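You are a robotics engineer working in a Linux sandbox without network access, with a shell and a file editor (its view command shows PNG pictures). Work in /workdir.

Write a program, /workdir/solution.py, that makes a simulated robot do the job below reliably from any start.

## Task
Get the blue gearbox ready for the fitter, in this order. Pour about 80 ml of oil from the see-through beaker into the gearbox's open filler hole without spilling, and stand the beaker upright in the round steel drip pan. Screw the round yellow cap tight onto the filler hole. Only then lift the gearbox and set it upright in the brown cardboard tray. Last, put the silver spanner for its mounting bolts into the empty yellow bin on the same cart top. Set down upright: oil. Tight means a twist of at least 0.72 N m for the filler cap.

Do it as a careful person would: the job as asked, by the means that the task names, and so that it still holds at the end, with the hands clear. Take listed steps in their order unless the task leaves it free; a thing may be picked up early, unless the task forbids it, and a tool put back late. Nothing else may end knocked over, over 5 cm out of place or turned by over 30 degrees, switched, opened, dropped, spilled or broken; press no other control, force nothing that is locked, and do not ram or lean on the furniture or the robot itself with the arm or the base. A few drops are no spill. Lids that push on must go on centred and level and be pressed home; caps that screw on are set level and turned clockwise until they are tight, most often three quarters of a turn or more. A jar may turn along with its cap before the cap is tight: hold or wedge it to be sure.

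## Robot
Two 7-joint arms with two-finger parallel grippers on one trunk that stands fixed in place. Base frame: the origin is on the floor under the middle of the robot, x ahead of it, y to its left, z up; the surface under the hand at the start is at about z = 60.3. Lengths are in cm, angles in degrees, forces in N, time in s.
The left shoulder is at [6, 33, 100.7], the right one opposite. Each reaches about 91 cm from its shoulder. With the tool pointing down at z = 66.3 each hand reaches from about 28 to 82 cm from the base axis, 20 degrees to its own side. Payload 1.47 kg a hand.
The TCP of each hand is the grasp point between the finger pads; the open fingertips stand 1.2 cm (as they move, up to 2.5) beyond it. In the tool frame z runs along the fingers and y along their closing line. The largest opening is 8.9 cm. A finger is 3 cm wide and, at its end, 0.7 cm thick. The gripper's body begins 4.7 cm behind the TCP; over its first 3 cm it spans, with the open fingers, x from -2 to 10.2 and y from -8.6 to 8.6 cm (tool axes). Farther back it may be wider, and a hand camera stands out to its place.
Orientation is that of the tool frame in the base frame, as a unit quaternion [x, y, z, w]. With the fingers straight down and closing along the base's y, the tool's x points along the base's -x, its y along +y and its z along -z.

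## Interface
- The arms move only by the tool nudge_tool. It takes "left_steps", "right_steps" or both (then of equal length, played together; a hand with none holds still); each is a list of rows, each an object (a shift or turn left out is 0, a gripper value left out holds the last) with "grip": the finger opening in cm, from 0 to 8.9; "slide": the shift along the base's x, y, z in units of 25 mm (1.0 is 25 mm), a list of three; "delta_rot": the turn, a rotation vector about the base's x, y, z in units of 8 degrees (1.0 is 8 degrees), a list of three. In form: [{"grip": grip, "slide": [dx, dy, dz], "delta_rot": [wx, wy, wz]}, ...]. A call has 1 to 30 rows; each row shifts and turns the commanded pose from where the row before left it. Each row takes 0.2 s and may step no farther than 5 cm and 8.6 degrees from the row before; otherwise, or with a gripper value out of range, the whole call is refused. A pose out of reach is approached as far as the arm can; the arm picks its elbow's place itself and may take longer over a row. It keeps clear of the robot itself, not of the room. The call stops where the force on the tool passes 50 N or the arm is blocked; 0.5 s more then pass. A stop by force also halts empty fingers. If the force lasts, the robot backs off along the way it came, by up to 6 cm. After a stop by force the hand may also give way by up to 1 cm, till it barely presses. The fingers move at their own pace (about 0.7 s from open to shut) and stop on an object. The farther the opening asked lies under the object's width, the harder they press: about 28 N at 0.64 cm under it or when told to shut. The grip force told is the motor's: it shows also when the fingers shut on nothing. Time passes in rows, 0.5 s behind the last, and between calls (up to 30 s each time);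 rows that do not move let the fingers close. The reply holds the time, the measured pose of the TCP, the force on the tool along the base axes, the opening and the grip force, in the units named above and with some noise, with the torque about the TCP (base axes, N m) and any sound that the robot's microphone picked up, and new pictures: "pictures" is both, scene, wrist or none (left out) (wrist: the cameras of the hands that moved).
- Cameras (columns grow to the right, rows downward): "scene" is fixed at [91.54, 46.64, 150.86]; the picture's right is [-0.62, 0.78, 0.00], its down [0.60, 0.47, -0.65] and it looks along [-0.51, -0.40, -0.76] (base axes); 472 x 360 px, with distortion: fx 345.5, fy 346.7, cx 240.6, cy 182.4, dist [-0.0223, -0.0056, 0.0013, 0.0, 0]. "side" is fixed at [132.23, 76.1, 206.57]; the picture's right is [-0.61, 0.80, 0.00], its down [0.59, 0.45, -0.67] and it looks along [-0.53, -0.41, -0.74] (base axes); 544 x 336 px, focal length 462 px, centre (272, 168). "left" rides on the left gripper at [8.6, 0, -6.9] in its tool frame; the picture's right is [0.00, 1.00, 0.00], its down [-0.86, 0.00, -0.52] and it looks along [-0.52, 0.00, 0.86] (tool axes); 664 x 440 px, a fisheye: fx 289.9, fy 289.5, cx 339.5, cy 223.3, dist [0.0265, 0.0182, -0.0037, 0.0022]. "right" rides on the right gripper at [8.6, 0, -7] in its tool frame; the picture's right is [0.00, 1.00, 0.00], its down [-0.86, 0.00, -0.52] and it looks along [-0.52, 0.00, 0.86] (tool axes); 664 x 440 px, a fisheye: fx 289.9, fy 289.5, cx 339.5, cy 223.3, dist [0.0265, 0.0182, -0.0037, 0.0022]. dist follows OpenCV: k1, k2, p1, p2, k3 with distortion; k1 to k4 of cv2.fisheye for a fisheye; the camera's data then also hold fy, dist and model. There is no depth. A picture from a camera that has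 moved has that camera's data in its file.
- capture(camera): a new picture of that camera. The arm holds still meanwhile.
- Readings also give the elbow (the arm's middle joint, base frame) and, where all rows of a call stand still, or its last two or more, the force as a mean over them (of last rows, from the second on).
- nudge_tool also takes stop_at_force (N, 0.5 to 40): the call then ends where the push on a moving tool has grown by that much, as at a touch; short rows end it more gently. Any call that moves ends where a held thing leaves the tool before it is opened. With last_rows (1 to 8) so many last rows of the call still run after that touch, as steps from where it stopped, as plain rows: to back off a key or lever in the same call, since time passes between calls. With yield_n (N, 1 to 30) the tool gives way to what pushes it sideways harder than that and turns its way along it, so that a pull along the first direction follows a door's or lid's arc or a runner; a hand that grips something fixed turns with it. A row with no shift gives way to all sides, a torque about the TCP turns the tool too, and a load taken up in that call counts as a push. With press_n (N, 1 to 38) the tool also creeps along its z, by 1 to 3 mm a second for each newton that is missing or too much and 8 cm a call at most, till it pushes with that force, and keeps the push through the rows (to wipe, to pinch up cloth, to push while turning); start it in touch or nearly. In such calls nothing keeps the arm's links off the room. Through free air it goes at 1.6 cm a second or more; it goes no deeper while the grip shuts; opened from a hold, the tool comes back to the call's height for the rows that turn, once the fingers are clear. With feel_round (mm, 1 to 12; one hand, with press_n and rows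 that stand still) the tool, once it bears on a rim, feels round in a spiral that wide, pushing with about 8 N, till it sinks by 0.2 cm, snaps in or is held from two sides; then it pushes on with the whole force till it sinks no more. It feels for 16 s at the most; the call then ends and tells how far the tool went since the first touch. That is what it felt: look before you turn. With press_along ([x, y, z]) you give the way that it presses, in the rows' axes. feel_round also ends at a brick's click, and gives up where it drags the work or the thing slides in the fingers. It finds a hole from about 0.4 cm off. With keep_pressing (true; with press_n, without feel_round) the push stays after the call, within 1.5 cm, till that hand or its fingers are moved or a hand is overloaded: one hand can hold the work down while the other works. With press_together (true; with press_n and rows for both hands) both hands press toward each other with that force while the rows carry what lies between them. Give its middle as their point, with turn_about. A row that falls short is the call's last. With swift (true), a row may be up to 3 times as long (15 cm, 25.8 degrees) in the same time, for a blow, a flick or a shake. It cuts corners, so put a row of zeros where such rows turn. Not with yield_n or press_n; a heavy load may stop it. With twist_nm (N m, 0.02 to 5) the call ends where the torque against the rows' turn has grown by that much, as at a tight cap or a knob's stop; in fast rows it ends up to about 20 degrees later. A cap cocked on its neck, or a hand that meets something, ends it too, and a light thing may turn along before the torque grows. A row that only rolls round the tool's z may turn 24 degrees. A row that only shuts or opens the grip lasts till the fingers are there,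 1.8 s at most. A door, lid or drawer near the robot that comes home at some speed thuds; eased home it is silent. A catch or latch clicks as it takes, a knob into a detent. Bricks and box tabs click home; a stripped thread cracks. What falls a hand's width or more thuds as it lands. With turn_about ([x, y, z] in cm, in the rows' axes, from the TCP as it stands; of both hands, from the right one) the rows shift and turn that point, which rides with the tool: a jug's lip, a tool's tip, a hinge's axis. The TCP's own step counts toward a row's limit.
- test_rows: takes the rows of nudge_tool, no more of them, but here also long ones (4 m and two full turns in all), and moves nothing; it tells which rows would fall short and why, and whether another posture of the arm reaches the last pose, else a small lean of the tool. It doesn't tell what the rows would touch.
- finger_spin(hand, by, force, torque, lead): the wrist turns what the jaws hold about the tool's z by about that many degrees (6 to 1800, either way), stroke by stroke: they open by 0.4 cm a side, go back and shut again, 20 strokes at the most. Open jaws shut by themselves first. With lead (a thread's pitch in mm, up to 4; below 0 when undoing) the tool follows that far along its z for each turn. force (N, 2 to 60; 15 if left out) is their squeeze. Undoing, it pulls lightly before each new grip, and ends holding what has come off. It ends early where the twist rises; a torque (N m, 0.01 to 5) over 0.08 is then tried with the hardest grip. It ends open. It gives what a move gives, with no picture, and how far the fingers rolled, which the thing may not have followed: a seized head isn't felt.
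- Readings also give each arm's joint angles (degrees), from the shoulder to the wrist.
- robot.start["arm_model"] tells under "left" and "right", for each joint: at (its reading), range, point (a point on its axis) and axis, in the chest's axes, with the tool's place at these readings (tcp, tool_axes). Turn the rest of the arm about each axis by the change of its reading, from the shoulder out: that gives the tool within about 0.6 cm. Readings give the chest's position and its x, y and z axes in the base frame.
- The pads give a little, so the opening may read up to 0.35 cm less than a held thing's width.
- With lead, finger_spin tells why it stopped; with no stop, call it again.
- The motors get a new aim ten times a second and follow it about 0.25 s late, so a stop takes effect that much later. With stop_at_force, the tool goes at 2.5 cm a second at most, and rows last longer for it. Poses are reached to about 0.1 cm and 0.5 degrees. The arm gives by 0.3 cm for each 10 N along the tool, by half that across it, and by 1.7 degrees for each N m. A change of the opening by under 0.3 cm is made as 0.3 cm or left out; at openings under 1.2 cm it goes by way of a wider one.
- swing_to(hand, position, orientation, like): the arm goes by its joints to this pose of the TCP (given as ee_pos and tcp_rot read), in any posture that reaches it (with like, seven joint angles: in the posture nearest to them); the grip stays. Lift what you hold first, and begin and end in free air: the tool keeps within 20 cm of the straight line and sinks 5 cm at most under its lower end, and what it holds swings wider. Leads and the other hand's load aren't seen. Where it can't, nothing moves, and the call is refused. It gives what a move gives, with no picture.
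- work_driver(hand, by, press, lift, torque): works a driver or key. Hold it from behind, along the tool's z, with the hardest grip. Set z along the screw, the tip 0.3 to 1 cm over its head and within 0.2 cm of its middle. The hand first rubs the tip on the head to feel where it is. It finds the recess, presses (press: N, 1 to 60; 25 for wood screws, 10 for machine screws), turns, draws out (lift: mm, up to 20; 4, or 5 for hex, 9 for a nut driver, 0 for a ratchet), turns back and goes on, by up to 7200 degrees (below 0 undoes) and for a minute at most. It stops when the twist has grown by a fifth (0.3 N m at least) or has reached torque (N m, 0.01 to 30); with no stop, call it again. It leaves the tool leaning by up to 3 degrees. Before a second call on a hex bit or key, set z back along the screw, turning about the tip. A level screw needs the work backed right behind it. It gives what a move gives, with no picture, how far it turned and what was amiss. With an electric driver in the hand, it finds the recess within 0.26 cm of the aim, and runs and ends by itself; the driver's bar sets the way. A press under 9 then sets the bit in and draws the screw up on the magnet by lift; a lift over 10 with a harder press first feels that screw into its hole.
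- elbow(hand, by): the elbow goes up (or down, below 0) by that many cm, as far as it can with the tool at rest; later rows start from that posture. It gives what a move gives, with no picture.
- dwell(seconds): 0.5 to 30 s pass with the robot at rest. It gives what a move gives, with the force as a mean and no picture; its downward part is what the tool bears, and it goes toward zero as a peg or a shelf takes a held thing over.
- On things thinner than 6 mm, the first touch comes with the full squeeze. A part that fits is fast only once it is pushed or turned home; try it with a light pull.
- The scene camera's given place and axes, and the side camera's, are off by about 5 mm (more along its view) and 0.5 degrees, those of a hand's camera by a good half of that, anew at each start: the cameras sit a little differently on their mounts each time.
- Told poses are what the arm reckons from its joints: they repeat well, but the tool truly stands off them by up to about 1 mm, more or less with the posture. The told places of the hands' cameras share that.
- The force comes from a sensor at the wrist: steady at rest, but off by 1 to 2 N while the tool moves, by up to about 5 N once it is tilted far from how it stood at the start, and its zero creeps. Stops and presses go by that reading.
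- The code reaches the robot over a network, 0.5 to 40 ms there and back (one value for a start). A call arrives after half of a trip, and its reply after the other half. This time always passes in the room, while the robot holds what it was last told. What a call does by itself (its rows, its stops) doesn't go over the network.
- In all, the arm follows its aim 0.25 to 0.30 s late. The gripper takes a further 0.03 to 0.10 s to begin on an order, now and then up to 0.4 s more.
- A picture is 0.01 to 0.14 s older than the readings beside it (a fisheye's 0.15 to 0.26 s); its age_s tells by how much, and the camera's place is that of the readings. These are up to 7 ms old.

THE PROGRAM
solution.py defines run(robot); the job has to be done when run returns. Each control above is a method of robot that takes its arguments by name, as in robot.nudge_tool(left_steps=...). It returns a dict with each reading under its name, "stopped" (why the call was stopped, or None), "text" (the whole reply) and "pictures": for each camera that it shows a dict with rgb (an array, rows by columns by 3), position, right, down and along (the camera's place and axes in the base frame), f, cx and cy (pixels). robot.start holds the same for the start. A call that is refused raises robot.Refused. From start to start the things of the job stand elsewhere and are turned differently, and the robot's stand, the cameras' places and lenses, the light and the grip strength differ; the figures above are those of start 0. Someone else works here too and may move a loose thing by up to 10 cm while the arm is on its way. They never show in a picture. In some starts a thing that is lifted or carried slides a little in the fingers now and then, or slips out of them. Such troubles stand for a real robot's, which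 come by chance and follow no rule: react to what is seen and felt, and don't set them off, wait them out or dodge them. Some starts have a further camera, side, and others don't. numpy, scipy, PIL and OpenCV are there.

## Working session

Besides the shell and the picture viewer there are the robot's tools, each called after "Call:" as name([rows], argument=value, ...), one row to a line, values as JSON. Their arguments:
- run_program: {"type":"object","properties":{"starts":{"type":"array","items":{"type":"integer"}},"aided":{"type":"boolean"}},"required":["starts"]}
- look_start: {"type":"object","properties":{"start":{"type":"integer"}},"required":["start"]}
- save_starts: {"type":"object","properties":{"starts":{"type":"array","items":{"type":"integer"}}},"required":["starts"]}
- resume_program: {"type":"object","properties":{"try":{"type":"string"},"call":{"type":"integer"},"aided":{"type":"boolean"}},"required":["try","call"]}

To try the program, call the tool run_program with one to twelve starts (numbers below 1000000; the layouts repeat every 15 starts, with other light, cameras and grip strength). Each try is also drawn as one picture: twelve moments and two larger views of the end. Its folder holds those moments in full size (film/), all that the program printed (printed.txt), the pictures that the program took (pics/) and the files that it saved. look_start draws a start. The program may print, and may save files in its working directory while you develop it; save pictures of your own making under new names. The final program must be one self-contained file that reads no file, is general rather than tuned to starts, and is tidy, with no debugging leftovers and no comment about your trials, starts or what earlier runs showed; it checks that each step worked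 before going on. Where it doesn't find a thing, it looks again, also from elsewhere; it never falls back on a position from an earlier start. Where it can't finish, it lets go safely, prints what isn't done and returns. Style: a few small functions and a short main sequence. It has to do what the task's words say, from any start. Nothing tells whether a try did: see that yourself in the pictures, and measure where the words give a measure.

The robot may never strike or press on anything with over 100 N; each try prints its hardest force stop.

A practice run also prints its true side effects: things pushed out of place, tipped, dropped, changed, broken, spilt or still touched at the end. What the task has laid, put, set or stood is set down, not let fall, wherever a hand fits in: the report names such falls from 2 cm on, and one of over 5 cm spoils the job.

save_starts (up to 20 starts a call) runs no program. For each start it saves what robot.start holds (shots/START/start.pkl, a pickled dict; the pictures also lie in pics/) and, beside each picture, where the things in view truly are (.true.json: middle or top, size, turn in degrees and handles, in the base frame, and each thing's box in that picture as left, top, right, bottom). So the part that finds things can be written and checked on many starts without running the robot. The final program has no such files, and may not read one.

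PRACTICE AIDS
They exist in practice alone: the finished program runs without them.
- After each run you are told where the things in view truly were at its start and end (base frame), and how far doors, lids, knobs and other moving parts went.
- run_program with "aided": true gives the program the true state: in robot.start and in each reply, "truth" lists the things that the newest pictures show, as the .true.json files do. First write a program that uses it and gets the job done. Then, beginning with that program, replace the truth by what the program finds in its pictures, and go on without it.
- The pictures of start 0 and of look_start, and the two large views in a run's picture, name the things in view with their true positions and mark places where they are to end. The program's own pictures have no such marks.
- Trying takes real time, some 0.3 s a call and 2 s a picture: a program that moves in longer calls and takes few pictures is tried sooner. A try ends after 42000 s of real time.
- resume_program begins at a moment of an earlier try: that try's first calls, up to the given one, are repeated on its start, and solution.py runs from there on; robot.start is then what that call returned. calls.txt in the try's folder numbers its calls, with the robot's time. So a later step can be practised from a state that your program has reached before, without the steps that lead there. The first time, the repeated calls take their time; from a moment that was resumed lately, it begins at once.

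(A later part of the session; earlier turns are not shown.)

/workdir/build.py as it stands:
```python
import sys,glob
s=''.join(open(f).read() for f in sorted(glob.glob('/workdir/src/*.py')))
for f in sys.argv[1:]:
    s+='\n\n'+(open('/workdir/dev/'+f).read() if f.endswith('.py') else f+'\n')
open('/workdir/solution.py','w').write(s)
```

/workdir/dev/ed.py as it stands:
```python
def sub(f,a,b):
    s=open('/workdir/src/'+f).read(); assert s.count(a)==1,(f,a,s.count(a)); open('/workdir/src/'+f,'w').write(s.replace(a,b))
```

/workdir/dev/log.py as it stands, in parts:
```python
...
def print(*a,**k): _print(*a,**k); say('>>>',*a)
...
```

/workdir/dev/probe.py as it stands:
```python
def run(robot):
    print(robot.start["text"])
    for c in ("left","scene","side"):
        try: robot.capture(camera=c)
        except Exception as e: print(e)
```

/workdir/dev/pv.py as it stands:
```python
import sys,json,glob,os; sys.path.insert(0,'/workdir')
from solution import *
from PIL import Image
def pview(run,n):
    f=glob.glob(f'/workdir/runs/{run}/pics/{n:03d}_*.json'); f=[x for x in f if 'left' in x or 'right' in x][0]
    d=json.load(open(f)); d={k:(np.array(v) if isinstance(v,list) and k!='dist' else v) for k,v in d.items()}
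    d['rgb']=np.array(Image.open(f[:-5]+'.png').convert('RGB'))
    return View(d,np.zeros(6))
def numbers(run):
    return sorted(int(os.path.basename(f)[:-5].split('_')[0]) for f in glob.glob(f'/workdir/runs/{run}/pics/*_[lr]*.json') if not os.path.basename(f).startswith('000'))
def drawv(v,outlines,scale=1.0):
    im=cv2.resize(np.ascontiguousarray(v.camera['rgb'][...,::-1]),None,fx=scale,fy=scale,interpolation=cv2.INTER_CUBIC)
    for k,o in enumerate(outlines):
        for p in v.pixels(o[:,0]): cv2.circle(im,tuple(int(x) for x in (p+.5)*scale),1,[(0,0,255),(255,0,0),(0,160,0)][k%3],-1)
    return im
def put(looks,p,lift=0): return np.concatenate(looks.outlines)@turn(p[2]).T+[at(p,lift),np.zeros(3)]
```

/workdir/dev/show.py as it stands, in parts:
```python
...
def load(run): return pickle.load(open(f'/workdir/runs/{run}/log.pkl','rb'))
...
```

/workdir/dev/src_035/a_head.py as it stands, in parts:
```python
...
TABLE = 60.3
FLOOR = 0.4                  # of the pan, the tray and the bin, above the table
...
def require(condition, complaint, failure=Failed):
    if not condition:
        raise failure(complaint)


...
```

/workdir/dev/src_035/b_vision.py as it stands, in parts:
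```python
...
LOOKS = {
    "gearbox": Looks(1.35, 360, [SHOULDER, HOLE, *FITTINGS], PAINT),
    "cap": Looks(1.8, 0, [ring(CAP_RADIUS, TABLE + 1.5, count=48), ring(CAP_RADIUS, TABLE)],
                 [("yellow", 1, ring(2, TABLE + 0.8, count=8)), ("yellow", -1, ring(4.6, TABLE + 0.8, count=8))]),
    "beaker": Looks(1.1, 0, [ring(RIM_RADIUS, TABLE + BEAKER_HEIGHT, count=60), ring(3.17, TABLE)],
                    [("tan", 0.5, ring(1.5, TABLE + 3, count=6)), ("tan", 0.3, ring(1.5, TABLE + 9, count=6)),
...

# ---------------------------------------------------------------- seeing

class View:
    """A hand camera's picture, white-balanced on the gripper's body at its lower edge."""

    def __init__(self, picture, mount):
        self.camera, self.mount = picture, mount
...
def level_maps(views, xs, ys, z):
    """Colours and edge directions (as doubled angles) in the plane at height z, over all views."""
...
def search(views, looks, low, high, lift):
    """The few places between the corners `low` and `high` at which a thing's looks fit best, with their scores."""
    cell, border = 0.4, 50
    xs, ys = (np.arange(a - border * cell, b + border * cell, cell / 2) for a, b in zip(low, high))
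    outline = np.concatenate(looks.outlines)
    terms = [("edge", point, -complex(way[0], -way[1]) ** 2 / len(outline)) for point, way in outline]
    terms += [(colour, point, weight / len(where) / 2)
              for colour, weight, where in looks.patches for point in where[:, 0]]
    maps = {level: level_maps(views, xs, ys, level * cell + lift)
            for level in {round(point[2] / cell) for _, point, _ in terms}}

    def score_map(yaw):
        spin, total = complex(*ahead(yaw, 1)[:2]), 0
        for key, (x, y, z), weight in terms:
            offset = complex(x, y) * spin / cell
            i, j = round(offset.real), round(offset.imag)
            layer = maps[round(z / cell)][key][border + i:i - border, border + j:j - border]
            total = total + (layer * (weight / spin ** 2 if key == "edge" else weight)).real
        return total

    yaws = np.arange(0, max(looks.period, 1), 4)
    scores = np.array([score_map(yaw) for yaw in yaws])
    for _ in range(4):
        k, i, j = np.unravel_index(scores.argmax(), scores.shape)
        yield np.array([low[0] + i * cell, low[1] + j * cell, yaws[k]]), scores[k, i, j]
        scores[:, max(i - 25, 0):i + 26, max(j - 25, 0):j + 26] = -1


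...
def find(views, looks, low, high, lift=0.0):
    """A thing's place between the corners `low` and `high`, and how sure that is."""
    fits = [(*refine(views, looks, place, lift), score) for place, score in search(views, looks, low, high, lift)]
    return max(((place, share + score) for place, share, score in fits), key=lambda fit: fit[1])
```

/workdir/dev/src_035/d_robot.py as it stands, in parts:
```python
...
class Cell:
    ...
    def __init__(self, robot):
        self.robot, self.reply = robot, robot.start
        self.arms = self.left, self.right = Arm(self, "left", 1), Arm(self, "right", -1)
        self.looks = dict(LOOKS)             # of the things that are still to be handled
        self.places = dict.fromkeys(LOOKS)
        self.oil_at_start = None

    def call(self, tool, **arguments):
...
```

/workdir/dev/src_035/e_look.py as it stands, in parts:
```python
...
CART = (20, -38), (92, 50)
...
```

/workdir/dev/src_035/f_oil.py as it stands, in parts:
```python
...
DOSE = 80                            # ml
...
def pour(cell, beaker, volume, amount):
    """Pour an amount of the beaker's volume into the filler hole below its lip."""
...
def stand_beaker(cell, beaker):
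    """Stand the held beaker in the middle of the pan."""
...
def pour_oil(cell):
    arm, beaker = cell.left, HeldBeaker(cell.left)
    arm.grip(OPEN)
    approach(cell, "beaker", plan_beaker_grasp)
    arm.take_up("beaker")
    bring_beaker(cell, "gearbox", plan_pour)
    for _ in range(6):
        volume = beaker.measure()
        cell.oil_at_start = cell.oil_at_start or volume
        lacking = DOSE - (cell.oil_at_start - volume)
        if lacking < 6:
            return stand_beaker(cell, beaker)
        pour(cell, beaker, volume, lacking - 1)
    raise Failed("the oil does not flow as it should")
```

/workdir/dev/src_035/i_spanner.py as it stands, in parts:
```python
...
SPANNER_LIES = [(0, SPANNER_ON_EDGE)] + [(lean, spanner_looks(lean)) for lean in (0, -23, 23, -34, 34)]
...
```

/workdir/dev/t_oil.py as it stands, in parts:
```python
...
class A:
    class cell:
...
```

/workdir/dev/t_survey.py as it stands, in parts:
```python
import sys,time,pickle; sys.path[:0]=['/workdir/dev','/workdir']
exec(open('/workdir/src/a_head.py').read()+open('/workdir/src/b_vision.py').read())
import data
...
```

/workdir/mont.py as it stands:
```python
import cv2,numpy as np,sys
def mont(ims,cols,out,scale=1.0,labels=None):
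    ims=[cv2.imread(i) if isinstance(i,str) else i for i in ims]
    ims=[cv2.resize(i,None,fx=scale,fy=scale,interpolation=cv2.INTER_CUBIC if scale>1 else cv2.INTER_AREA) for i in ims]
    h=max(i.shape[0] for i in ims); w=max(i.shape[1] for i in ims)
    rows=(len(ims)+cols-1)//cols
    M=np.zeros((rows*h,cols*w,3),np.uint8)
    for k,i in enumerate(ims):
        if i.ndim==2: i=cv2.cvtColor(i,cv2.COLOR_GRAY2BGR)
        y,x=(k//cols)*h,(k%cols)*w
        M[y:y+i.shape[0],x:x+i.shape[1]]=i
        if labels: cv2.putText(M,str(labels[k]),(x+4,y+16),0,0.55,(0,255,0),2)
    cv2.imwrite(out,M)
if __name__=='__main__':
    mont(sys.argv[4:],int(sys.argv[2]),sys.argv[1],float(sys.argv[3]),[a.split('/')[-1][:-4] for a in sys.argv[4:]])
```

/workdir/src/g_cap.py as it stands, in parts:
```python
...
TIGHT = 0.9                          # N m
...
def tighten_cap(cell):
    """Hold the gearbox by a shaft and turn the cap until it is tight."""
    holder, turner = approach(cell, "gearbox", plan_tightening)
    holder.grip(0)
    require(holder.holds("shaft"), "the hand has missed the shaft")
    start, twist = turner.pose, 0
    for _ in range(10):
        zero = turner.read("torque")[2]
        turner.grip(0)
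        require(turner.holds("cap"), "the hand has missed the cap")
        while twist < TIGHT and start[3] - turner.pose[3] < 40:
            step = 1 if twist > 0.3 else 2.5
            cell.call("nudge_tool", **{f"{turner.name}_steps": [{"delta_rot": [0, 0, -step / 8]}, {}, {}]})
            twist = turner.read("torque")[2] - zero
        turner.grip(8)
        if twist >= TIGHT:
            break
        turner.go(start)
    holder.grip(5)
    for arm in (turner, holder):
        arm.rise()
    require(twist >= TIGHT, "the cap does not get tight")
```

View /workdir/v/m1.png

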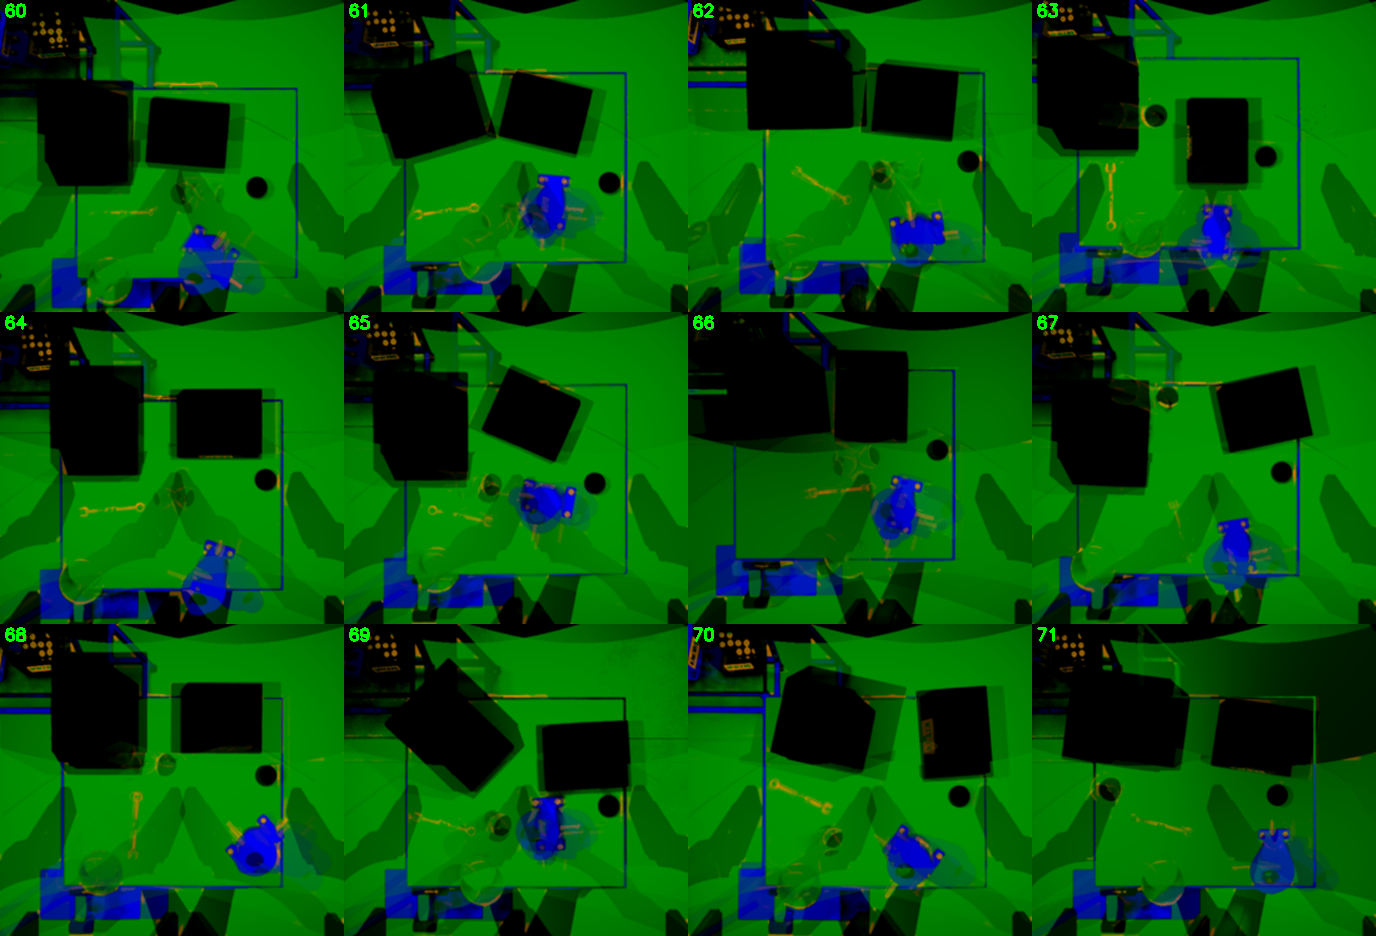

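```bash
cd /workdir && cat > dev/t_top.py <<'E'
from pv import *
np.set_printoptions(precision=2,suppress=True)
runs=[os.path.basename(d) for p in ('027','035','034','033','032','031','030','029','028') for d in sorted(glob.glob(f'/workdir/runs/{p}_start*'))]
res={}
for r in runs:
    ns=numbers(r)[:4]
    if len(ns)<4: continue
    vs=[pview(r,n) for n in ns]
    if abs(vs[0].camera['position'][1]-27)>1 or abs(vs[3].camera['position'][1]+14)>1: continue
    xs,ys=np.arange(14,104,.2),np.arange(-38,50,.2)
    m=level_maps(vs,xs,ys,TABLE)
    thin=cv2.morphologyEx(m['blue'],cv2.MORPH_TOPHAT,np.ones((7,1)))
    out=[]
    for prof in (thin.mean(1),(m['blue']*np.maximum(m['edge'].real,0)).mean(1),np.maximum(m['edge'].real,0).mean(1)):
        best=[]
        for d in (149,150,151):
            sc=prof[:-d]+prof[d:]; i=sc.argmax(); s2=sc.copy(); s2[max(i-5,0):i+6]=0
            best.append((round(float(sc[i]),3),d,round(14+.4*(i+d),1),round(float(s2.max()/sc[i]),2)))
        out.append(max(best))
    s=int(r.split('start')[1]); res.setdefault(s%15,[]).append((r,out))
for k in sorted(res):
    for r,o in res[k]: print(k,r,*o)
E
cd dev && OMP_NUM_THREADS=1 python3 t_top.py | sed 's/np.float64//g'
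```

```text
0 027_start30 (0.258, 151, (81.6), 0.11) (0.236, 151, (81.6), 0.13) (0.867, 150, (81.2), 0.47)
0 035_start60 (0.17, 151, (81.2), 0.14) (0.167, 151, (81.2), 0.19) (0.885, 150, (80.8), 0.46)
0 034_start30 (0.288, 151, (81.6), 0.1) (0.253, 151, (81.6), 0.11) (0.868, 151, (81.2), 0.49)
1 027_start31 (0.24, 151, (86.4), 0.2) (0.14, 151, (86.4), 0.37) (0.812, 151, (86.8), 0.36)
1 035_start61 (0.263, 151, (86.4), 0.15) (0.181, 151, (86.4), 0.4) (0.851, 151, (86.8), 0.35)
1 034_start31 (0.257, 151, (86.4), 0.19) (0.144, 151, (86.4), 0.37) (0.819, 151, (86.8), 0.39)
1 028_start46 (0.199, 151, (86.0), 0.2) (0.163, 151, (86.0), 0.49) (0.91, 151, (86.0), 0.33)
2 027_start32 (0.124, 151, (86.0), 0.3) (0.137, 151, (86.0), 0.53) (0.799, 151, (86.0), 0.48)
2 035_start62 (0.173, 151, (86.4), 0.35) (0.163, 151, (86.4), 0.41) (0.781, 150, (85.6), 0.44)
2 028_start47 (0.157, 151, (86.0), 0.18) (0.127, 151, (86.0), 0.5) (0.719, 150, (85.2), 0.54)
3 027_start33 (0.165, 151, (91.2), 0.17) (0.115, 151, (91.2), 0.57) (0.835, 149, (90.8), 0.55)
3 035_start63 (0.287, 151, (90.8), 0.15) (0.243, 151, (91.2), 0.26) (0.83, 150, (90.8), 0.46)
3 034_start33 (0.159, 151, (91.2), 0.2) (0.111, 151, (91.2), 0.6) (0.821, 149, (90.8), 0.55)
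3 028_start48 (0.125, 151, (91.2), 0.19) (0.119, 151, (91.2), 0.51) (0.954, 150, (91.2), 0.43)
4 027_start34 (0.127, 150, (80.8), 0.27) (0.137, 150, (80.8), 0.25) (0.698, 150, (81.2), 0.5)
4 035_start64 (0.243, 151, (81.2), 0.15) (0.189, 151, (81.2), 0.12) (0.716, 151, (81.6), 0.53)
4 034_start34 (0.12, 150, (80.8), 0.32) (0.132, 150, (80.8), 0.27) (0.707, 150, (81.2), 0.5)
4 028_start49 (0.135, 149, (80.4), 0.27) (0.141, 149, (80.4), 0.23) (0.724, 150, (81.2), 0.49)
5 027_start35 (0.209, 151, (86.0), 0.18) (0.177, 151, (86.0), 0.4) (0.815, 151, (86.4), 0.4)
5 035_start65 (0.129, 151, (86.0), 0.17) (0.119, 151, (86.0), 0.66) (0.773, 151, (86.0), 0.45)
5 034_start35 (0.189, 151, (86.0), 0.18) (0.156, 151, (86.0), 0.47) (0.798, 151, (86.4), 0.37)
5 028_start50 (0.073, 151, (86.0), 0.27) (0.091, 151, (85.6), 0.74) (0.856, 150, (85.6), 0.38)
6 027_start36 (0.161, 151, (91.2), 0.13) (0.137, 151, (91.6), 0.54) (0.71, 150, (91.6), 0.41)
6 035_start66 (0.227, 151, (90.8), 0.13) (0.201, 151, (90.8), 0.35) (0.751, 151, (90.8), 0.35)
7 027_start37 (0.151, 151, (86.0), 0.3) (0.157, 151, (86.0), 0.42) (0.795, 151, (86.8), 0.25)
7 035_start67 (0.195, 151, (86.0), 0.12) (0.177, 151, (86.0), 0.35) (0.693, 151, (86.8), 0.36)
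7 034_start37 (0.158, 151, (86.0), 0.29) (0.173, 151, (86.0), 0.39) (0.769, 151, (86.4), 0.26)
7 028_start52 (0.125, 151, (86.4), 0.24) (0.11, 151, (86.4), 0.57) (0.742, 151, (86.8), 0.29)
8 027_start38 (0.114, 151, (86.0), 0.33) (0.09, 151, (86.0), 0.51) (0.751, 151, (86.4), 0.5)
8 035_start68 (0.241, 151, (86.0), 0.2) (0.217, 151, (86.0), 0.41) (0.83, 151, (86.4), 0.5)
8 034_start38 (0.123, 151, (86.0), 0.32) (0.099, 151, (86.0), 0.45) (0.767, 151, (86.4), 0.49)
8 028_start53 (0.123, 151, (86.0), 0.29) (0.104, 151, (86.0), 0.66) (0.755, 151, (86.0), 0.56)
9 027_start39 (0.265, 151, (86.4), 0.14) (0.19, 151, (86.4), 0.44) (0.89, 151, (86.4), 0.38)
9 035_start69 (0.094, 151, (86.0), 0.35) (0.061, 151, (86.0), 0.8) (0.892, 151, (86.4), 0.38)
9 034_start39 (0.246, 151, (86.4), 0.15) (0.176, 151, (86.4), 0.45) (0.878, 151, (86.4), 0.4)
9 029_start24 (0.16, 151, (86.0), 0.19) (0.102, 151, (86.0), 0.59) (0.892, 150, (85.6), 0.36)
9 028_start54 (0.102, 151, (86.0), 0.35) (0.079, 151, (86.4), 0.89) (0.908, 151, (86.0), 0.36)
10 027_start40 (0.093, 151, (86.4), 0.99) (0.082, 151, (86.4), 0.68) (0.737, 151, (86.0), 0.45)
10 035_start70 (0.104, 150, (82.0), 0.74) (0.11, 151, (86.0), 0.67) (0.758, 151, (86.4), 0.5)
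10 031_start25 (0.085, 151, (82.0), 0.8) (0.081, 151, (86.0), 0.71) (0.728, 151, (86.0), 0.48)
10 028_start55 (0.072, 151, (86.0), 0.33) (0.065, 151, (86.0), 0.89) (0.678, 151, (86.0), 0.54)
11 027_start41 (0.119, 151, (85.6), 0.34) (0.102, 150, (85.6), 0.65) (0.814, 150, (85.6), 0.49)
11 035_start71 (0.189, 151, (86.0), 0.13) (0.143, 151, (86.0), 0.43) (0.807, 151, (86.0), 0.46)
11 034_start41 (0.135, 150, (85.6), 0.27) (0.116, 150, (85.6), 0.62) (0.833, 150, (85.6), 0.45)
12 034_start42 (0.26, 151, (91.2), 0.33) (0.241, 149, (90.0), 0.43) (0.881, 150, (90.8), 0.48)
12 028_start42 (0.281, 149, (90.0), 0.31) (0.245, 149, (90.0), 0.41) (0.877, 150, (90.8), 0.48)
13 032_start13 (0.121, 151, (85.6), 0.3) (0.084, 151, (85.6), 0.99) (0.6, 150, (85.6), 0.67)
13 030_start13 (0.11, 151, (85.6), 0.33) (0.083, 151, (76.0), 0.97) (0.583, 151, (86.4), 0.68)
13 028_start43 (0.113, 151, (85.6), 0.39) (0.076, 151, (85.6), 0.58) (0.617, 151, (86.0), 0.49)
14 028_start44 (0.071, 150, (85.2), 0.35) (0.077, 151, (85.6), 0.69) (0.642, 151, (86.0), 0.52)
```

```bash
cd /workdir && cp dev/probe.py solution.py && grep -n "around(" src/*.py | grep -v "^src/a_"
```

```text
src/e_look.py:12:def around(place, distance=12):
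src/e_look.py:26:            area = CART if name in needed or cell.places[name] is None else around(cell.places[name])
src/e_look.py:40:    place, sureness = find(views, cell.looks[name], *around(last), lift)
src/i_spanner.py:27:        fits = [(*find(views, looks, *around(spot, 16), FLOOR / 2), lean, looks) for lean, looks in SPANNER_LIES]
```

Call:
resume_program(try="035_start67", call=75, aided=true)

```text
start 67: the program ran to its end; ended at 142 s after 3 calls; force stops 0; side effects: oil cup was dropped, not set down; picture: runs/036_start67/film.png
truly, at the start (base frame, cm): oil beaker middle [80.2, 19.1, 66.3], turned 3.0 degrees; worm gearbox middle [33.7, -7.0, 66.2], turned -170.0 degrees; wash beaker top [31.5, 40.3, 60.7], turned -137.0 degrees; kit tray top [77.2, -11.6, 60.7], turned 103.0 degrees; spanner middle [39.4, 14.3, 60.7], turned 17.0 degrees; parts bin middle [68.4, 34.8, 66.8], turned -92.0 degrees; filler cap middle [58.7, -18.0, 61.1], turned -90.0 degrees
truly, at the end (base frame, cm): oil beaker middle [82.8, 15.6, 66.3], turned 41.0 degrees; worm gearbox middle [33.7, -7.0, 66.2], turned -170.0 degrees; wash beaker top [31.5, 40.3, 60.7], turned -137.0 degrees; kit tray top [77.2, -11.6, 60.7], turned 103.0 degrees; spanner middle [39.4, 14.3, 60.7], turned 17.0 degrees; parts bin middle [68.4, 34.8, 66.8], turned -92.0 degrees; kit tray middle [77.2, -11.6, 62.8], turned 103.0 degrees; tool cart first drawer middle [66.2, 12.0, 47.5], slid to 0.0 (shut 0.0, open 46.0)
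truly, parts that move: tool cart first drawer slides from 0 (shut) to 460 (open) mm: 0 at the start, 0 to 0 on the way, 0 at the end; tool cart second drawer slides from 0 (shut) to 460 (open) mm: 0 at the start, 0 to 0 on the way, 0 at the end
clock: 141.4
left_ee_pos: [79.91, 18.93, 86.19]
left_tcp_rot: [0.836, 0.393, 0.347, -0.164]
left_force: [0.1, 0.0, -0.1]
left_torque: [-0.01, 0.0, 0.0]
left_gripper_width: 0.0
left_grasp_force: 20.5
left_joint angles: [26.0, 56.9, -9.2, 60.0, -43.3, 56.3, 94.8]
left_elbow: [31.01, 21.78, 112.41]
right_ee_pos: [37.97, -50.03, 99.94]
right_tcp_rot: [1.0, 0.0, -0.001, -0.003]
right_force: [-0.1, 0.0, 0.5]
right_torque: [-0.02, -0.02, -0.01]
right_gripper_width: 8.88
right_grasp_force: 0.0
right_joint angles: [-1.3, -23.9, -23.3, 132.8, -9.5, 69.9, -19.4]
right_elbow: [-1.5, -34.91, 129.4]
left joints allow a turn about the tool's z of: [270.0, -110.0]
chest position: [0.02, 0.01, 100.7]
chest axes: [[1.0, 0.0, -0.0001], [0.0, 1.0, 0.0], [0.0001, 0.0, 1.0]]
heard: thud
stopped in row 10 (left hand): the held thing left the tool; the commanded pose is now the measured one
```

```bash
cd /workdir && python3 build.py && diff solution.py dev/solution_035.py && echo same && sed -n 1,50p src/e_look.py
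```

```text
same


# ---------------------------------------------------------------- finding things

CART = (20, -38), (92, 50)
VIEWPOINTS = np.array([[(47, 27, 95, 0, 0, 0), (47, -19, 95, 0, 0, 0)],
                       [(64, 22, 92, 0, 28, 0), (64, -14, 92, 0, 28, 0)],
                       [(42, 30, 87, -70, 10, 0), (42, -22, 87, 70, 10, 0)],
                       [(62, 30, 87, -70, 10, 0), (62, -14, 87, 70, 10, 0)]], float)


def around(place, distance=12):
    return place[:2] - distance, place[:2] + distance


def survey(cell, needed):
    """Find the things on the cart, from further viewpoints as long as a needed one is missing."""
    for arm, pose in zip(cell.arms, VIEWPOINTS[0]):
        arm.grip(OPEN)
        arm.swing(pose)
    views, missing = [arm.look() for arm in cell.arms], set(cell.looks)
    for poses in VIEWPOINTS[1:]:
        cell.go(dict(zip(cell.arms, poses)))
        views += [arm.look() for arm in cell.arms]
        for name in list(missing):
            area = CART if name in needed or cell.places[name] is None else around(cell.places[name])
            place, sureness = find(views, cell.looks[name], *area)
            if sureness > cell.looks[name].sure:
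                cell.places[name] = place
                missing.remove(name)
        if missing.isdisjoint(needed):
            break
    cell.go({arm: arm.parked for arm in cell.arms})
    require(missing.isdisjoint(needed), "not found: " + ", ".join(missing.intersection(needed)))


def relocate(cell, name, views, lift=0.0):
    """Find a thing anew around its last place; tells whether it has moved."""
    last = cell.places[name]
    place, sureness = find(views, cell.looks[name], *around(last), lift)
    moved = np.hypot(*(place - last)[:2]) > 1.5 or abs(wrap(place[2] - last[2])) > 6
    require(sureness > (0.8 if moved else 0.6) * cell.looks[name].sure, f"the {name} is out of sight")
    cell.places[name] = place
    return moved


def in_place(cell, name, views, slack=1.0):
    """Whether a thing shows where it is expected; if so, its place is made exact."""
    place, share = refine(views, cell.looks[name], cell.places[name])
    if share < 0.22 or np.hypot(*(place - cell.places[name])[:2]) > slack:
```

```bash
cd /workdir && python3 - <<'E'
import sys
sys.path.insert(0,'dev')
from ed import sub
sub('e_look.py','''CART = (20, -38), (92, 50)
''','''CART_DEPTH = 60
''')
sub('e_look.py','''def around(place, distance=12):
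    return place[:2] - distance, place[:2] + distance
''','''def cart_top(views):
    """The corners of the area to search. It ends at the cart's far edge, for the handles there look like a spanner."""
    xs, ys, apart = np.arange(14, 104, CELL / 2), np.arange(-38, 50, CELL / 2), round(CART_DEPTH / CELL)
    crosswise = np.maximum(level_maps(views, xs, ys, TABLE)["edge"].real, 0).mean(1)
    near_edge = xs[0] + CELL * (crosswise[:-apart] + crosswise[apart:]).argmax()
    return np.array([(near_edge - 2, ys[0]), (near_edge + CART_DEPTH - 2, ys[-1])])


def around(cell, place, distance=12):
    return np.clip(np.clip(place[:2], *cell.top) + [[-distance], [distance]], *cell.top)
''')
sub('e_look.py','''        for name in list(missing):
            area = CART if name in needed or cell.places[name] is None else around(cell.places[name])
''','''        cell.top = cart_top(views)
        for name in list(missing):
            area = cell.top if name in needed or cell.places[name] is None else around(cell, cell.places[name])
''')
sub('e_look.py','*around(last), lift','*around(cell, last), lift')
sub('i_spanner.py','''        fits = [(*find(views, looks, *around(spot, 16), FLOOR / 2), lean, looks) for lean, looks in SPANNER_LIES]
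''','''        fits = [(*find(views, looks, *around(cell, spot, 16), FLOOR / 2), lean, looks) for lean, looks in SPANNER_LIES]
''')
sub('d_robot.py','''        self.oil_at_start = None
''','''        self.top = self.oil_at_start = None
''')
sub('b_vision.py','''# ---------------------------------------------------------------- seeing

''','''# ---------------------------------------------------------------- seeing

CELL = 0.4                   # of the grid on which things are searched for


''')
sub('b_vision.py','''    cell, border = 0.4, 50
    xs, ys = (np.arange(a - border * cell, b + border * cell, cell / 2) for a, b in zip(low, high))
''','''    border = 50
    xs, ys = (np.arange(a - border * CELL, b + border * CELL, CELL / 2) for a, b in zip(low, high))
''')
sub('b_vision.py','''    maps = {level: level_maps(views, xs, ys, level * cell + lift)
            for level in {round(point[2] / cell) for _, point, _ in terms}}
''','''    maps = {level: level_maps(views, xs, ys, level * CELL + lift)
            for level in {round(point[2] / CELL) for _, point, _ in terms}}
''')
sub('b_vision.py','* spin / cell','* spin / CELL')
sub('b_vision.py','maps[round(z / cell)]','maps[round(z / CELL)]')
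sub('b_vision.py','[low[0] + i * cell, low[1] + j * cell, yaws[k]]','[low[0] + i * CELL, low[1] + j * CELL, yaws[k]]')
sub('f_oil.py','''        lacking = DOSE - (cell.oil_at_start - volume)
        if lacking < 6:
            return stand_beaker(cell, beaker)
        pour(cell, beaker, volume, lacking - 1)
''','''        poured = cell.oil_at_start - volume
        if poured > DOSE - 6:
            print(f"Poured {poured:.0f} ml of oil.")
            return stand_beaker(cell, beaker)
        pour(cell, beaker, volume, DOSE - 1 - poured)
''')
sub('g_cap.py','''    require(twist >= TIGHT, "the cap does not get tight")
''','''    require(twist >= TIGHT, "the cap does not get tight")
    print(f"Tightened the cap with {twist:.2f} N m.")
''')
E
python3 build.py && grep -n "cell" src/b_vision.py; cat > dev/t_top.py <<'E'
from pv import *
np.set_printoptions(precision=1,suppress=True)
runs=[os.path.basename(d) for p in ('035','028') for d in sorted(glob.glob(f'/workdir/runs/{p}_start*'))]
for r in runs:
    ns=numbers(r); pos=[]
    for n in ns:
        f=[x for x in glob.glob(f'/workdir/runs/{r}/pics/{n:03d}_*.json')][0]; pos.append(json.load(open(f))['position'])
    out=[]
    for i in range(len(ns)-3):
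        if abs(pos[i][1]-27)<1 and abs(pos[i+1][1]+19)<1 and abs(pos[i+3][1]+14)<1:
            out.append(round(float(cart_top([pview(r,n) for n in ns[i:i+4]])[1,0]+2),1))
    print(r,out)
class C: top=np.array([(24,-38),(84,49.8)])
r='035_start67'
for ns in ([8,10,13,16],[64,66,70,72],[442,444,447,449]):
    print(find([pview(r,n) for n in ns],LOOKS['spanner'],*C.top))
for ns,spot in (([453,456],(90,12)),([523,526],(90,12))):
    vs=[pview(r,n) for n in ns]
    print(ns,[(lean,)+find(vs,l,*around(C,np.array(spot,float),16),.2) for lean,l in SPANNER_LIES])
E
cd dev && OMP_NUM_THREADS=1 python3 t_top.py
```

```text
035_start60 [80.8, 80.8, 80.8, 80.8, 80.8, 80.8]
035_start61 [86.0, 86.0, 86.0, 86.0, 86.0, 86.4]
035_start62 [85.6, 85.6, 85.6, 85.6, 85.6, 85.6, 85.6]
035_start63 [90.8, 90.8, 90.8, 90.8, 90.8, 90.8, 90.8]
035_start64 [81.2, 81.2, 81.6, 81.6, 81.6, 81.6, 81.6, 81.2]
035_start65 [86.0, 86.0, 86.0, 86.0, 86.0, 86.0]
035_start66 [90.8, 90.8, 90.8, 90.8, 90.8, 90.4]
035_start67 [86.0, 86.0, 86.0, 86.0, 86.0, 86.0, 86.0, 86.0, 86.0, 86.0]
035_start68 [86.0, 86.0, 86.0, 86.0, 86.0, 86.0]
035_start69 [85.6, 85.6, 86.0, 85.6, 85.6, 85.6]
035_start70 [86.0, 86.0, 85.2, 86.0, 86.0, 85.6]
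035_start71 [86.0, 86.0, 86.0, 86.0, 86.0, 86.0]
028_start42 [90.8, 90.8, 90.8, 90.8, 90.8, 90.8, 90.8]
028_start43 [86.0, 86.0, 86.0, 86.0, 85.6, 86.0, 86.0]
028_start44 [86.0, 85.6, 86.0, 86.0, 86.0, 86.0, 86.0, 86.0, 86.0, 86.0, 86.0]
028_start46 [85.6, 85.6, 85.6, 85.6, 85.6, 85.6, 85.6, 85.6, 85.6, 85.6, 85.6, 85.6, 85.6]
028_start47 [85.2, 85.2, 85.2, 85.2, 85.2, 85.2, 85.2, 85.2, 85.2, 85.2, 85.2]
028_start48 [91.2, 91.2, 91.2, 91.2, 91.2, 91.2, 91.2, 91.2, 91.2, 91.2, 90.8, 91.2, 91.2, 91.2]
028_start49 [81.2, 81.2, 81.2, 81.2, 81.2, 81.2, 81.2, 81.2, 81.2]
028_start50 [85.6, 85.6, 85.6, 85.6, 85.6, 85.6, 85.6, 85.6, 85.6, 85.6, 85.6]
028_start52 [86.8, 86.8, 86.8, 86.8, 86.0, 86.0, 86.0, 86.0, 86.0, 86.0, 86.0]
028_start53 [86.0, 86.0, 86.0, 86.0, 86.0, 86.0, 86.0]
028_start54 [86.0, 86.0, 86.0, 86.0, 86.0]
028_start55 [86.0, 86.0, 86.0, 86.0, 86.0, 86.0, 86.0, 86.0, 86.0, 86.0, 86.0, 86.0, 86.4]
(array([39.6, 14.2, 16.4]), np.float32(1.6886652))
(array([39.7, 14.2, 16.3]), np.float32(1.730296))
(array([39.7, 14.3, 15.9]), np.float32(1.7026975))
[453, 456] [(0, array([74. ,  1. ,  9.4]), np.float32(1.2345192)), (0, array([ 76.5,   2. , 191.6]), np.float32(1.2562884)), (-23, array([ 69.5,  22.1, 168.1]), np.float32(1.3132778)), (23, array([ 76.6,   2.5, 184. ]), np.float32(1.2825708)), (-34, array([ 72.2,  21.3, 161.9]), np.float32(1.2115067)), (34, array([69.1,  2.7, 33.7]), np.float32(1.0732039))]
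[523, 526] [(0, array([74.1,  1. , 15.8]), np.float32(1.3102078)), (0, array([ 75.7,  23.5, 178.2]), np.float32(1.2885945)), (-23, array([ 76.4,  21.9, 168.8]), np.float32(1.2677438)), (23, array([70.2,  2.4, 13.2]), np.float32(1.187402)), (-34, array([ 69.1,  21.6, 163.7]), np.float32(1.188565)), (34, array([67.9,  3.2, 30.9]), np.float32(1.2522342))]
```

```bash
cd /workdir && python3 - <<'E'
import glob,cv2
from mont import mont
ims=[];lab=[]
for s in range(60,72):
    f=sorted(glob.glob(f'runs/035_start{s}/film/*'))[-1]; ims.append(f); lab.append(s)
mont(ims,4,'v/m1.png',0.8,lab)
E
ls runs/035_start63/pics | grep right.png | tr '\n' ' '; grep -n "" runs/035_start63/calls.txt | sed -n 135,200p | cut -d: -f2 | tr '\n' ';'
```

```text
000_right.png 010_right.png 015_right.png 042_right.png 045_right.png 049_right.png 053_right.png 056_right.png 065_right.png 071_right.png 145_right.png 150_right.png 155_right.png 159_right.png 162_right.png 165_right.png 173_right.png 176_right.png 179_right.png 183_right.png 186_right.png 204_right.png 209_right.png 214_right.png 217_right.png 220_right.png 224_right.png 231_right.png 234_right.png 238_right.png 241_right.png 244_right.png 263_right.png 272_right.png 277_right.png 289_right.png 294_right.png 299_right.png 305_right.png 335_right.png 340_right.png 349_right.png 354_right.png 359_right.png 364_right.png 377_right.png 398_right.png 409_right.png 414_right.png 135 266.4 s nudge_tool;136 267.4 s dwell;137 267.4 s capture;138 268.8 s nudge_tool;139 270.5 s nudge_tool;140 271.9 s nudge_tool;141 274.9 s nudge_tool;142 279.4 s nudge_tool;143 280.4 s dwell;144 280.4 s capture;145 282.9 s nudge_tool;146 283.9 s dwell;147 283.9 s capture;148 286.3 s nudge_tool;149 287.3 s dwell;150 287.3 s capture;151 289.0 s nudge_tool;152 290.0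 s dwell;153 290.0 s capture;154 290.8 s nudge_tool;155 291.8 s dwell;156 291.8 s capture;157 293.9 s nudge_tool;158 298.4 s nudge_tool;159 303.0 s nudge_tool;160 305.9 s nudge_tool;161 309.6 s nudge_tool;162 312.2 s nudge_tool;163 313.4 s nudge_tool;164 315.1 s nudge_tool;165 317.1 s nudge_tool;166 318.8 s swing_to;167 320.9 s swing_to;168 322.6 s swing_to;169 323.6 s dwell;170 323.6 s capture;171 324.6 s dwell;172 324.7 s capture;173 326.8 s nudge_tool;174 327.8 s dwell;175 327.8 s capture;176 328.8 s dwell;177 328.9 s capture;178 340.5 s nudge_tool;179 344.7 s nudge_tool;180 345.8 s dwell;181 345.8 s capture;182 352.5 s nudge_tool;183 353.6 s dwell;184 353.6 s capture;185 356.4 s nudge_tool;186 357.4 s dwell;187 357.4 s capture;188 360.1 s nudge_tool;189 361.1 s dwell;190 361.1 s capture;191 361.9 s nudge_tool;192 363.6 s nudge_tool;193 365.0 s nudge_tool;194 367.4 s nudge_tool;195 372.1 s nudge_tool;196 373.1 s dwell;197 373.1 s capture;198 375.6 s nudge_tool;199 376.6 s dwell;200 376.6 s capture;
```

View /workdir/v/m1.png

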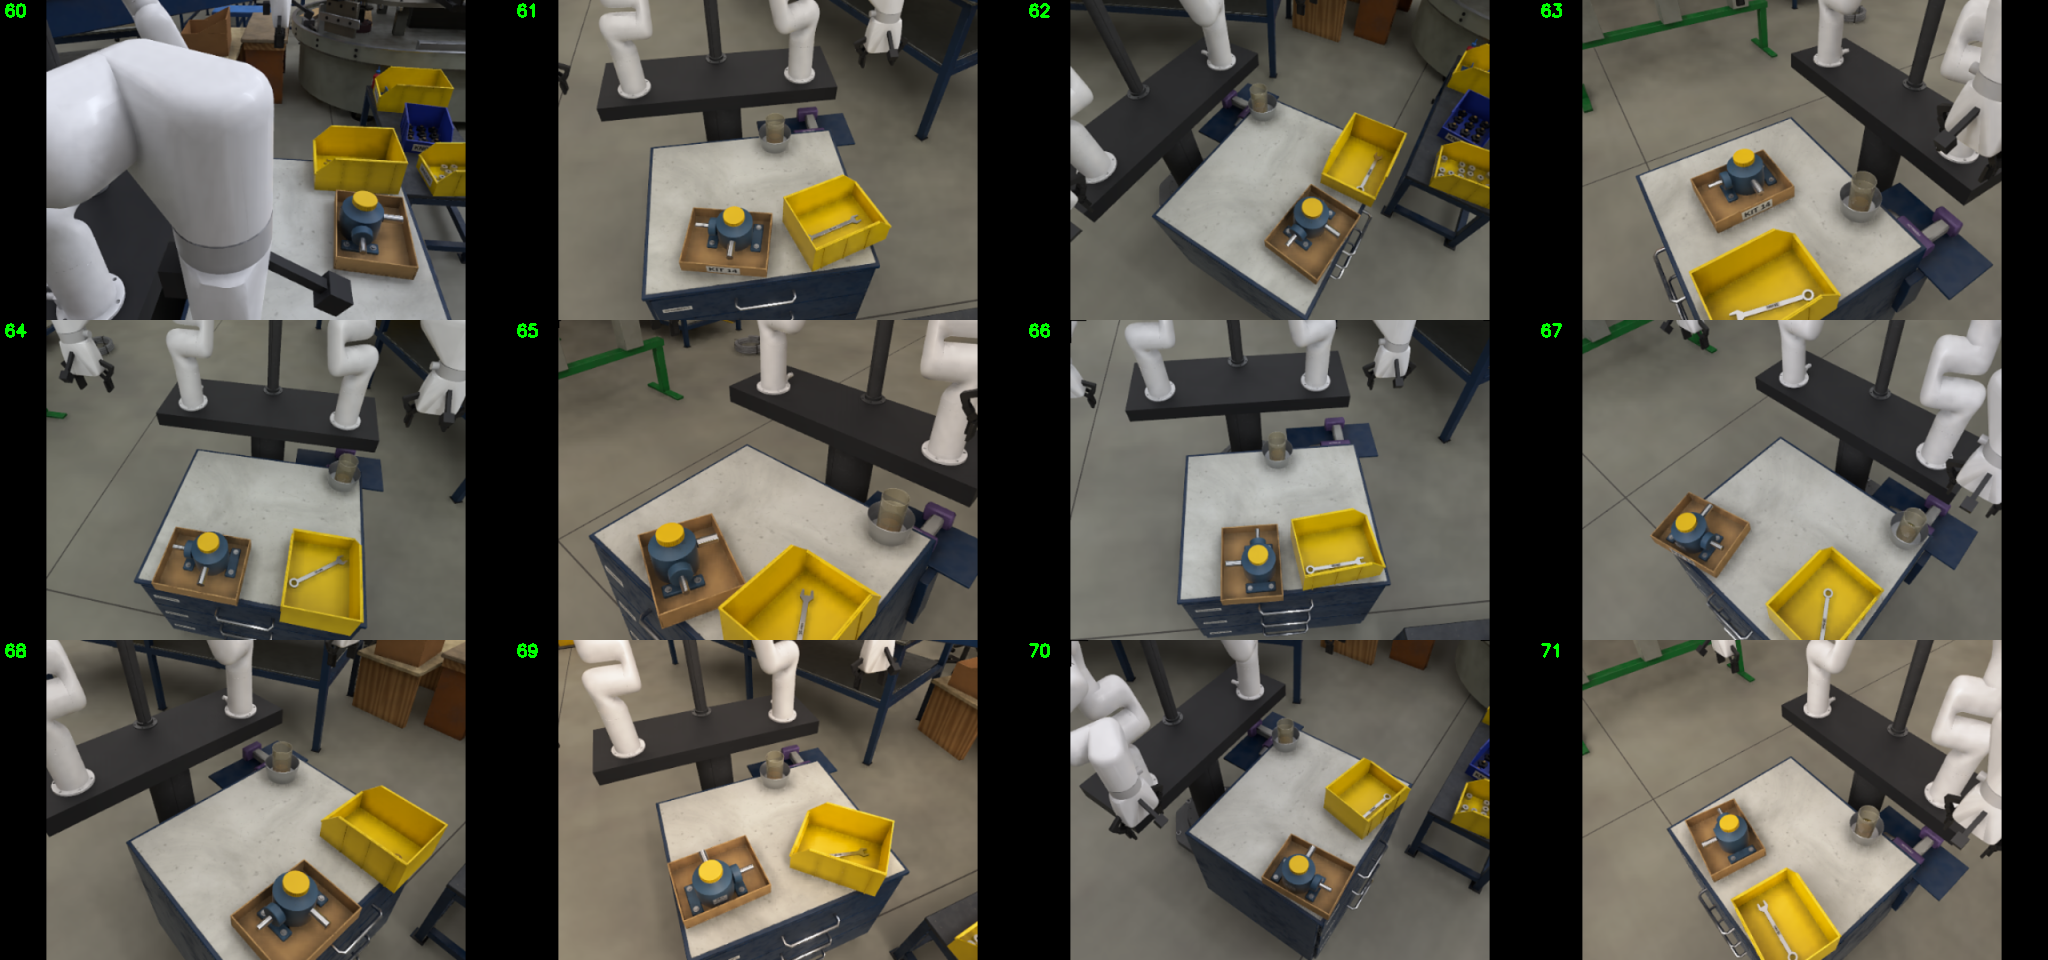

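```bash
cd /workdir && ls runs/035_start62/pics | grep left.png | tr '\n' ' '; P=runs/035_start63/pics; Q=runs/035_start62/pics; python3 mont.py v/m1.png 4 0.7 $P/165_right.png $P/176_right.png $P/183_right.png $P/186_right.png $P/217_right.png $P/224_right.png $P/238_right.png $P/244_right.png; sed -n 85,125p runs/035_start62/calls.txt | tr '\n' ';'
```

```text
000_left.png 008_left.png 013_left.png 023_left.png 026_left.png 030_left.png 034_left.png 037_left.png 064_left.png 069_left.png 078_left.png 081_left.png 085_left.png 088_left.png 097_left.png 101_left.png 105_left.png 115_left.png 120_left.png 125_left.png 134_left.png 140_left.png 145_left.png 209_left.png 214_left.png 226_left.png 231_left.png 237_left.png 242_left.png 269_left.png 275_left.png 286_left.png 291_left.png 296_left.png 301_left.png 315_left.png 337_left.png 348_left.png 353_left.png 359_left.png 362_left.png 367_left.png 370_left.png 373_left.png 376_left.png 392_left.png 397_left.png 404_left.png 407_left.png 410_left.png 413_left.png 417_left.png 421_left.png 424_left.png 434_left.png 437_left.png 442_left.png 445_left.png 448_left.png 451_left.png 460_left.png 471_left.png 474_left.png 85 156.7 s capture;86 160.8 s nudge_tool;87 164.8 s nudge_tool;88 171.2 s dwell;89 173.8 s nudge_tool;90 178.5 s nudge_tool;91 181.0 s dwell;92 182.0 s dwell;93 182.0 s capture;94 184.6 s nudge_tool;95 188.9 s nudge_tool;96 189.9 s dwell;97 189.9 s capture;98 193.9 s nudge_tool;99 196.4 s dwell;100 197.4 s dwell;101 197.4 s capture;102 200.9 s nudge_tool;103 204.6 s nudge_tool;104 207.1 s nudge_tool;105 208.3 s nudge_tool;106 210.0 s nudge_tool;107 211.3 s nudge_tool;108 212.3 s dwell;109 212.3 s capture;110 216.0 s swing_to;111 218.2 s swing_to;112 220.5 s swing_to;113 221.5 s dwell;114 221.5 s capture;115 222.5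 s dwell;116 222.5 s capture;117 225.2 s nudge_tool;118 226.3 s dwell;119 226.3 s capture;120 227.3 s dwell;121 227.3 s capture;122 238.2 s nudge_tool;123 241.0 s nudge_tool;124 242.0 s dwell;125 242.0 s capture;
```

View /workdir/v/m1.png

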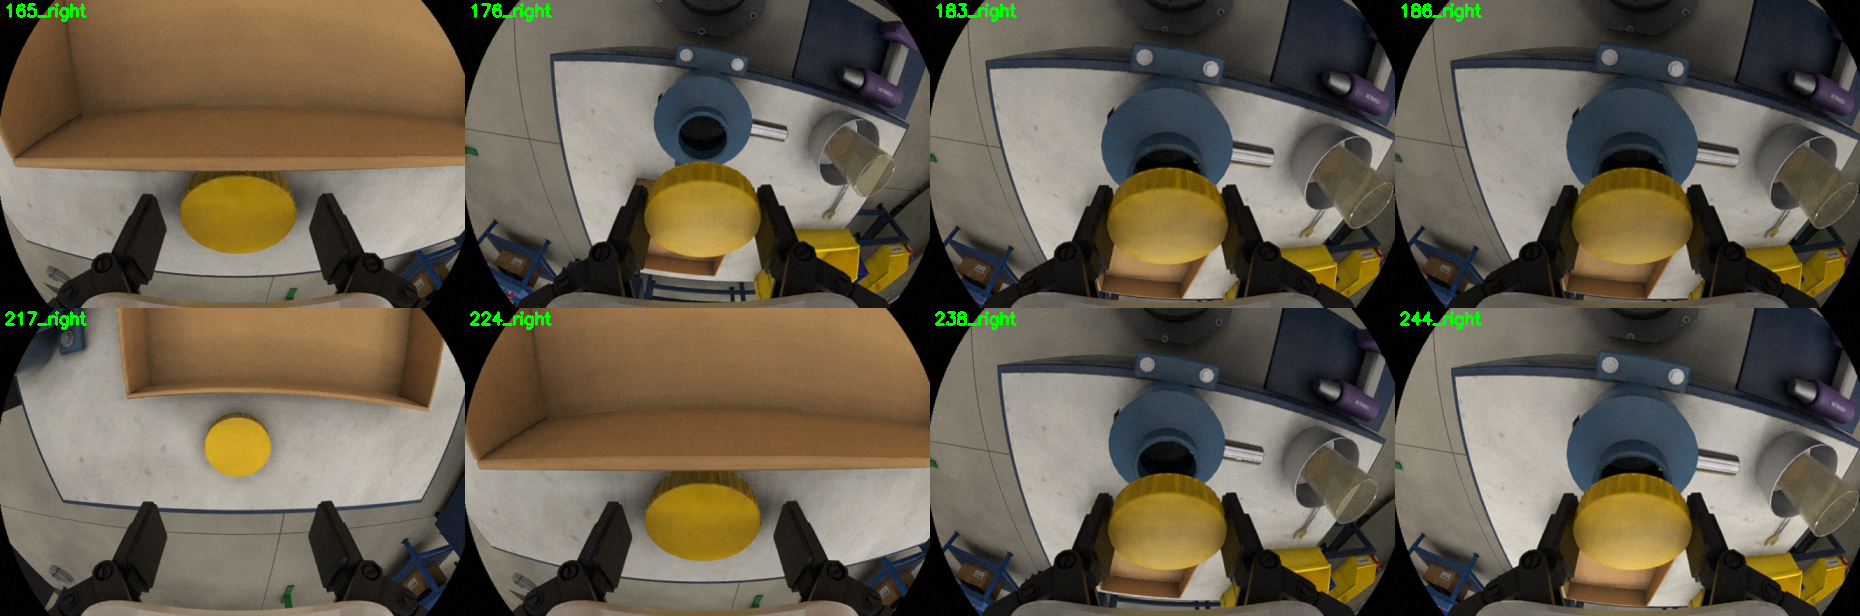

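```bash
cd /workdir && Q=runs/035_start62/pics; python3 mont.py v/m1.png 3 0.8 $Q/105_left.png $Q/115_left.png $Q/120_left.png $Q/125_left.png $Q/134_left.png $Q/140_left.png; for n in 115 120 125 134; do cat $Q/${n}_left.json | cut -c1-170; echo; done
```

```text
{"position": [36.81, -8.47, 94.49], "right": [-0.9926, 0.1221, 0.0006], "down": [0.1167, 0.9506, -0.2874], "along": [-0.0357, -0.2851, -0.9578], "f": 289.9, "cx": 339.5, 

{"position": [51.27, 14.44, 97.37], "right": [-0.8618, 0.5072, 0.0046], "down": [0.4912, 0.837, -0.241], "along": [-0.1261, -0.2055, -0.9705], "f": 289.9, "cx": 339.5, "c

{"position": [30.71, 26.94, 97.36], "right": [-0.8646, 0.5023, -0.0026], "down": [0.4884, 0.8393, -0.2389], "along": [-0.1179, -0.2077, -0.9711], "f": 289.9, "cx": 339.5,

{"position": [30.94, 27.45, 97.45], "right": [-0.8658, 0.5005, -0.0001], "down": [0.4792, 0.8291, -0.288], "along": [-0.1441, -0.2495, -0.9576], "f": 289.9, "cx": 339.5, 
```

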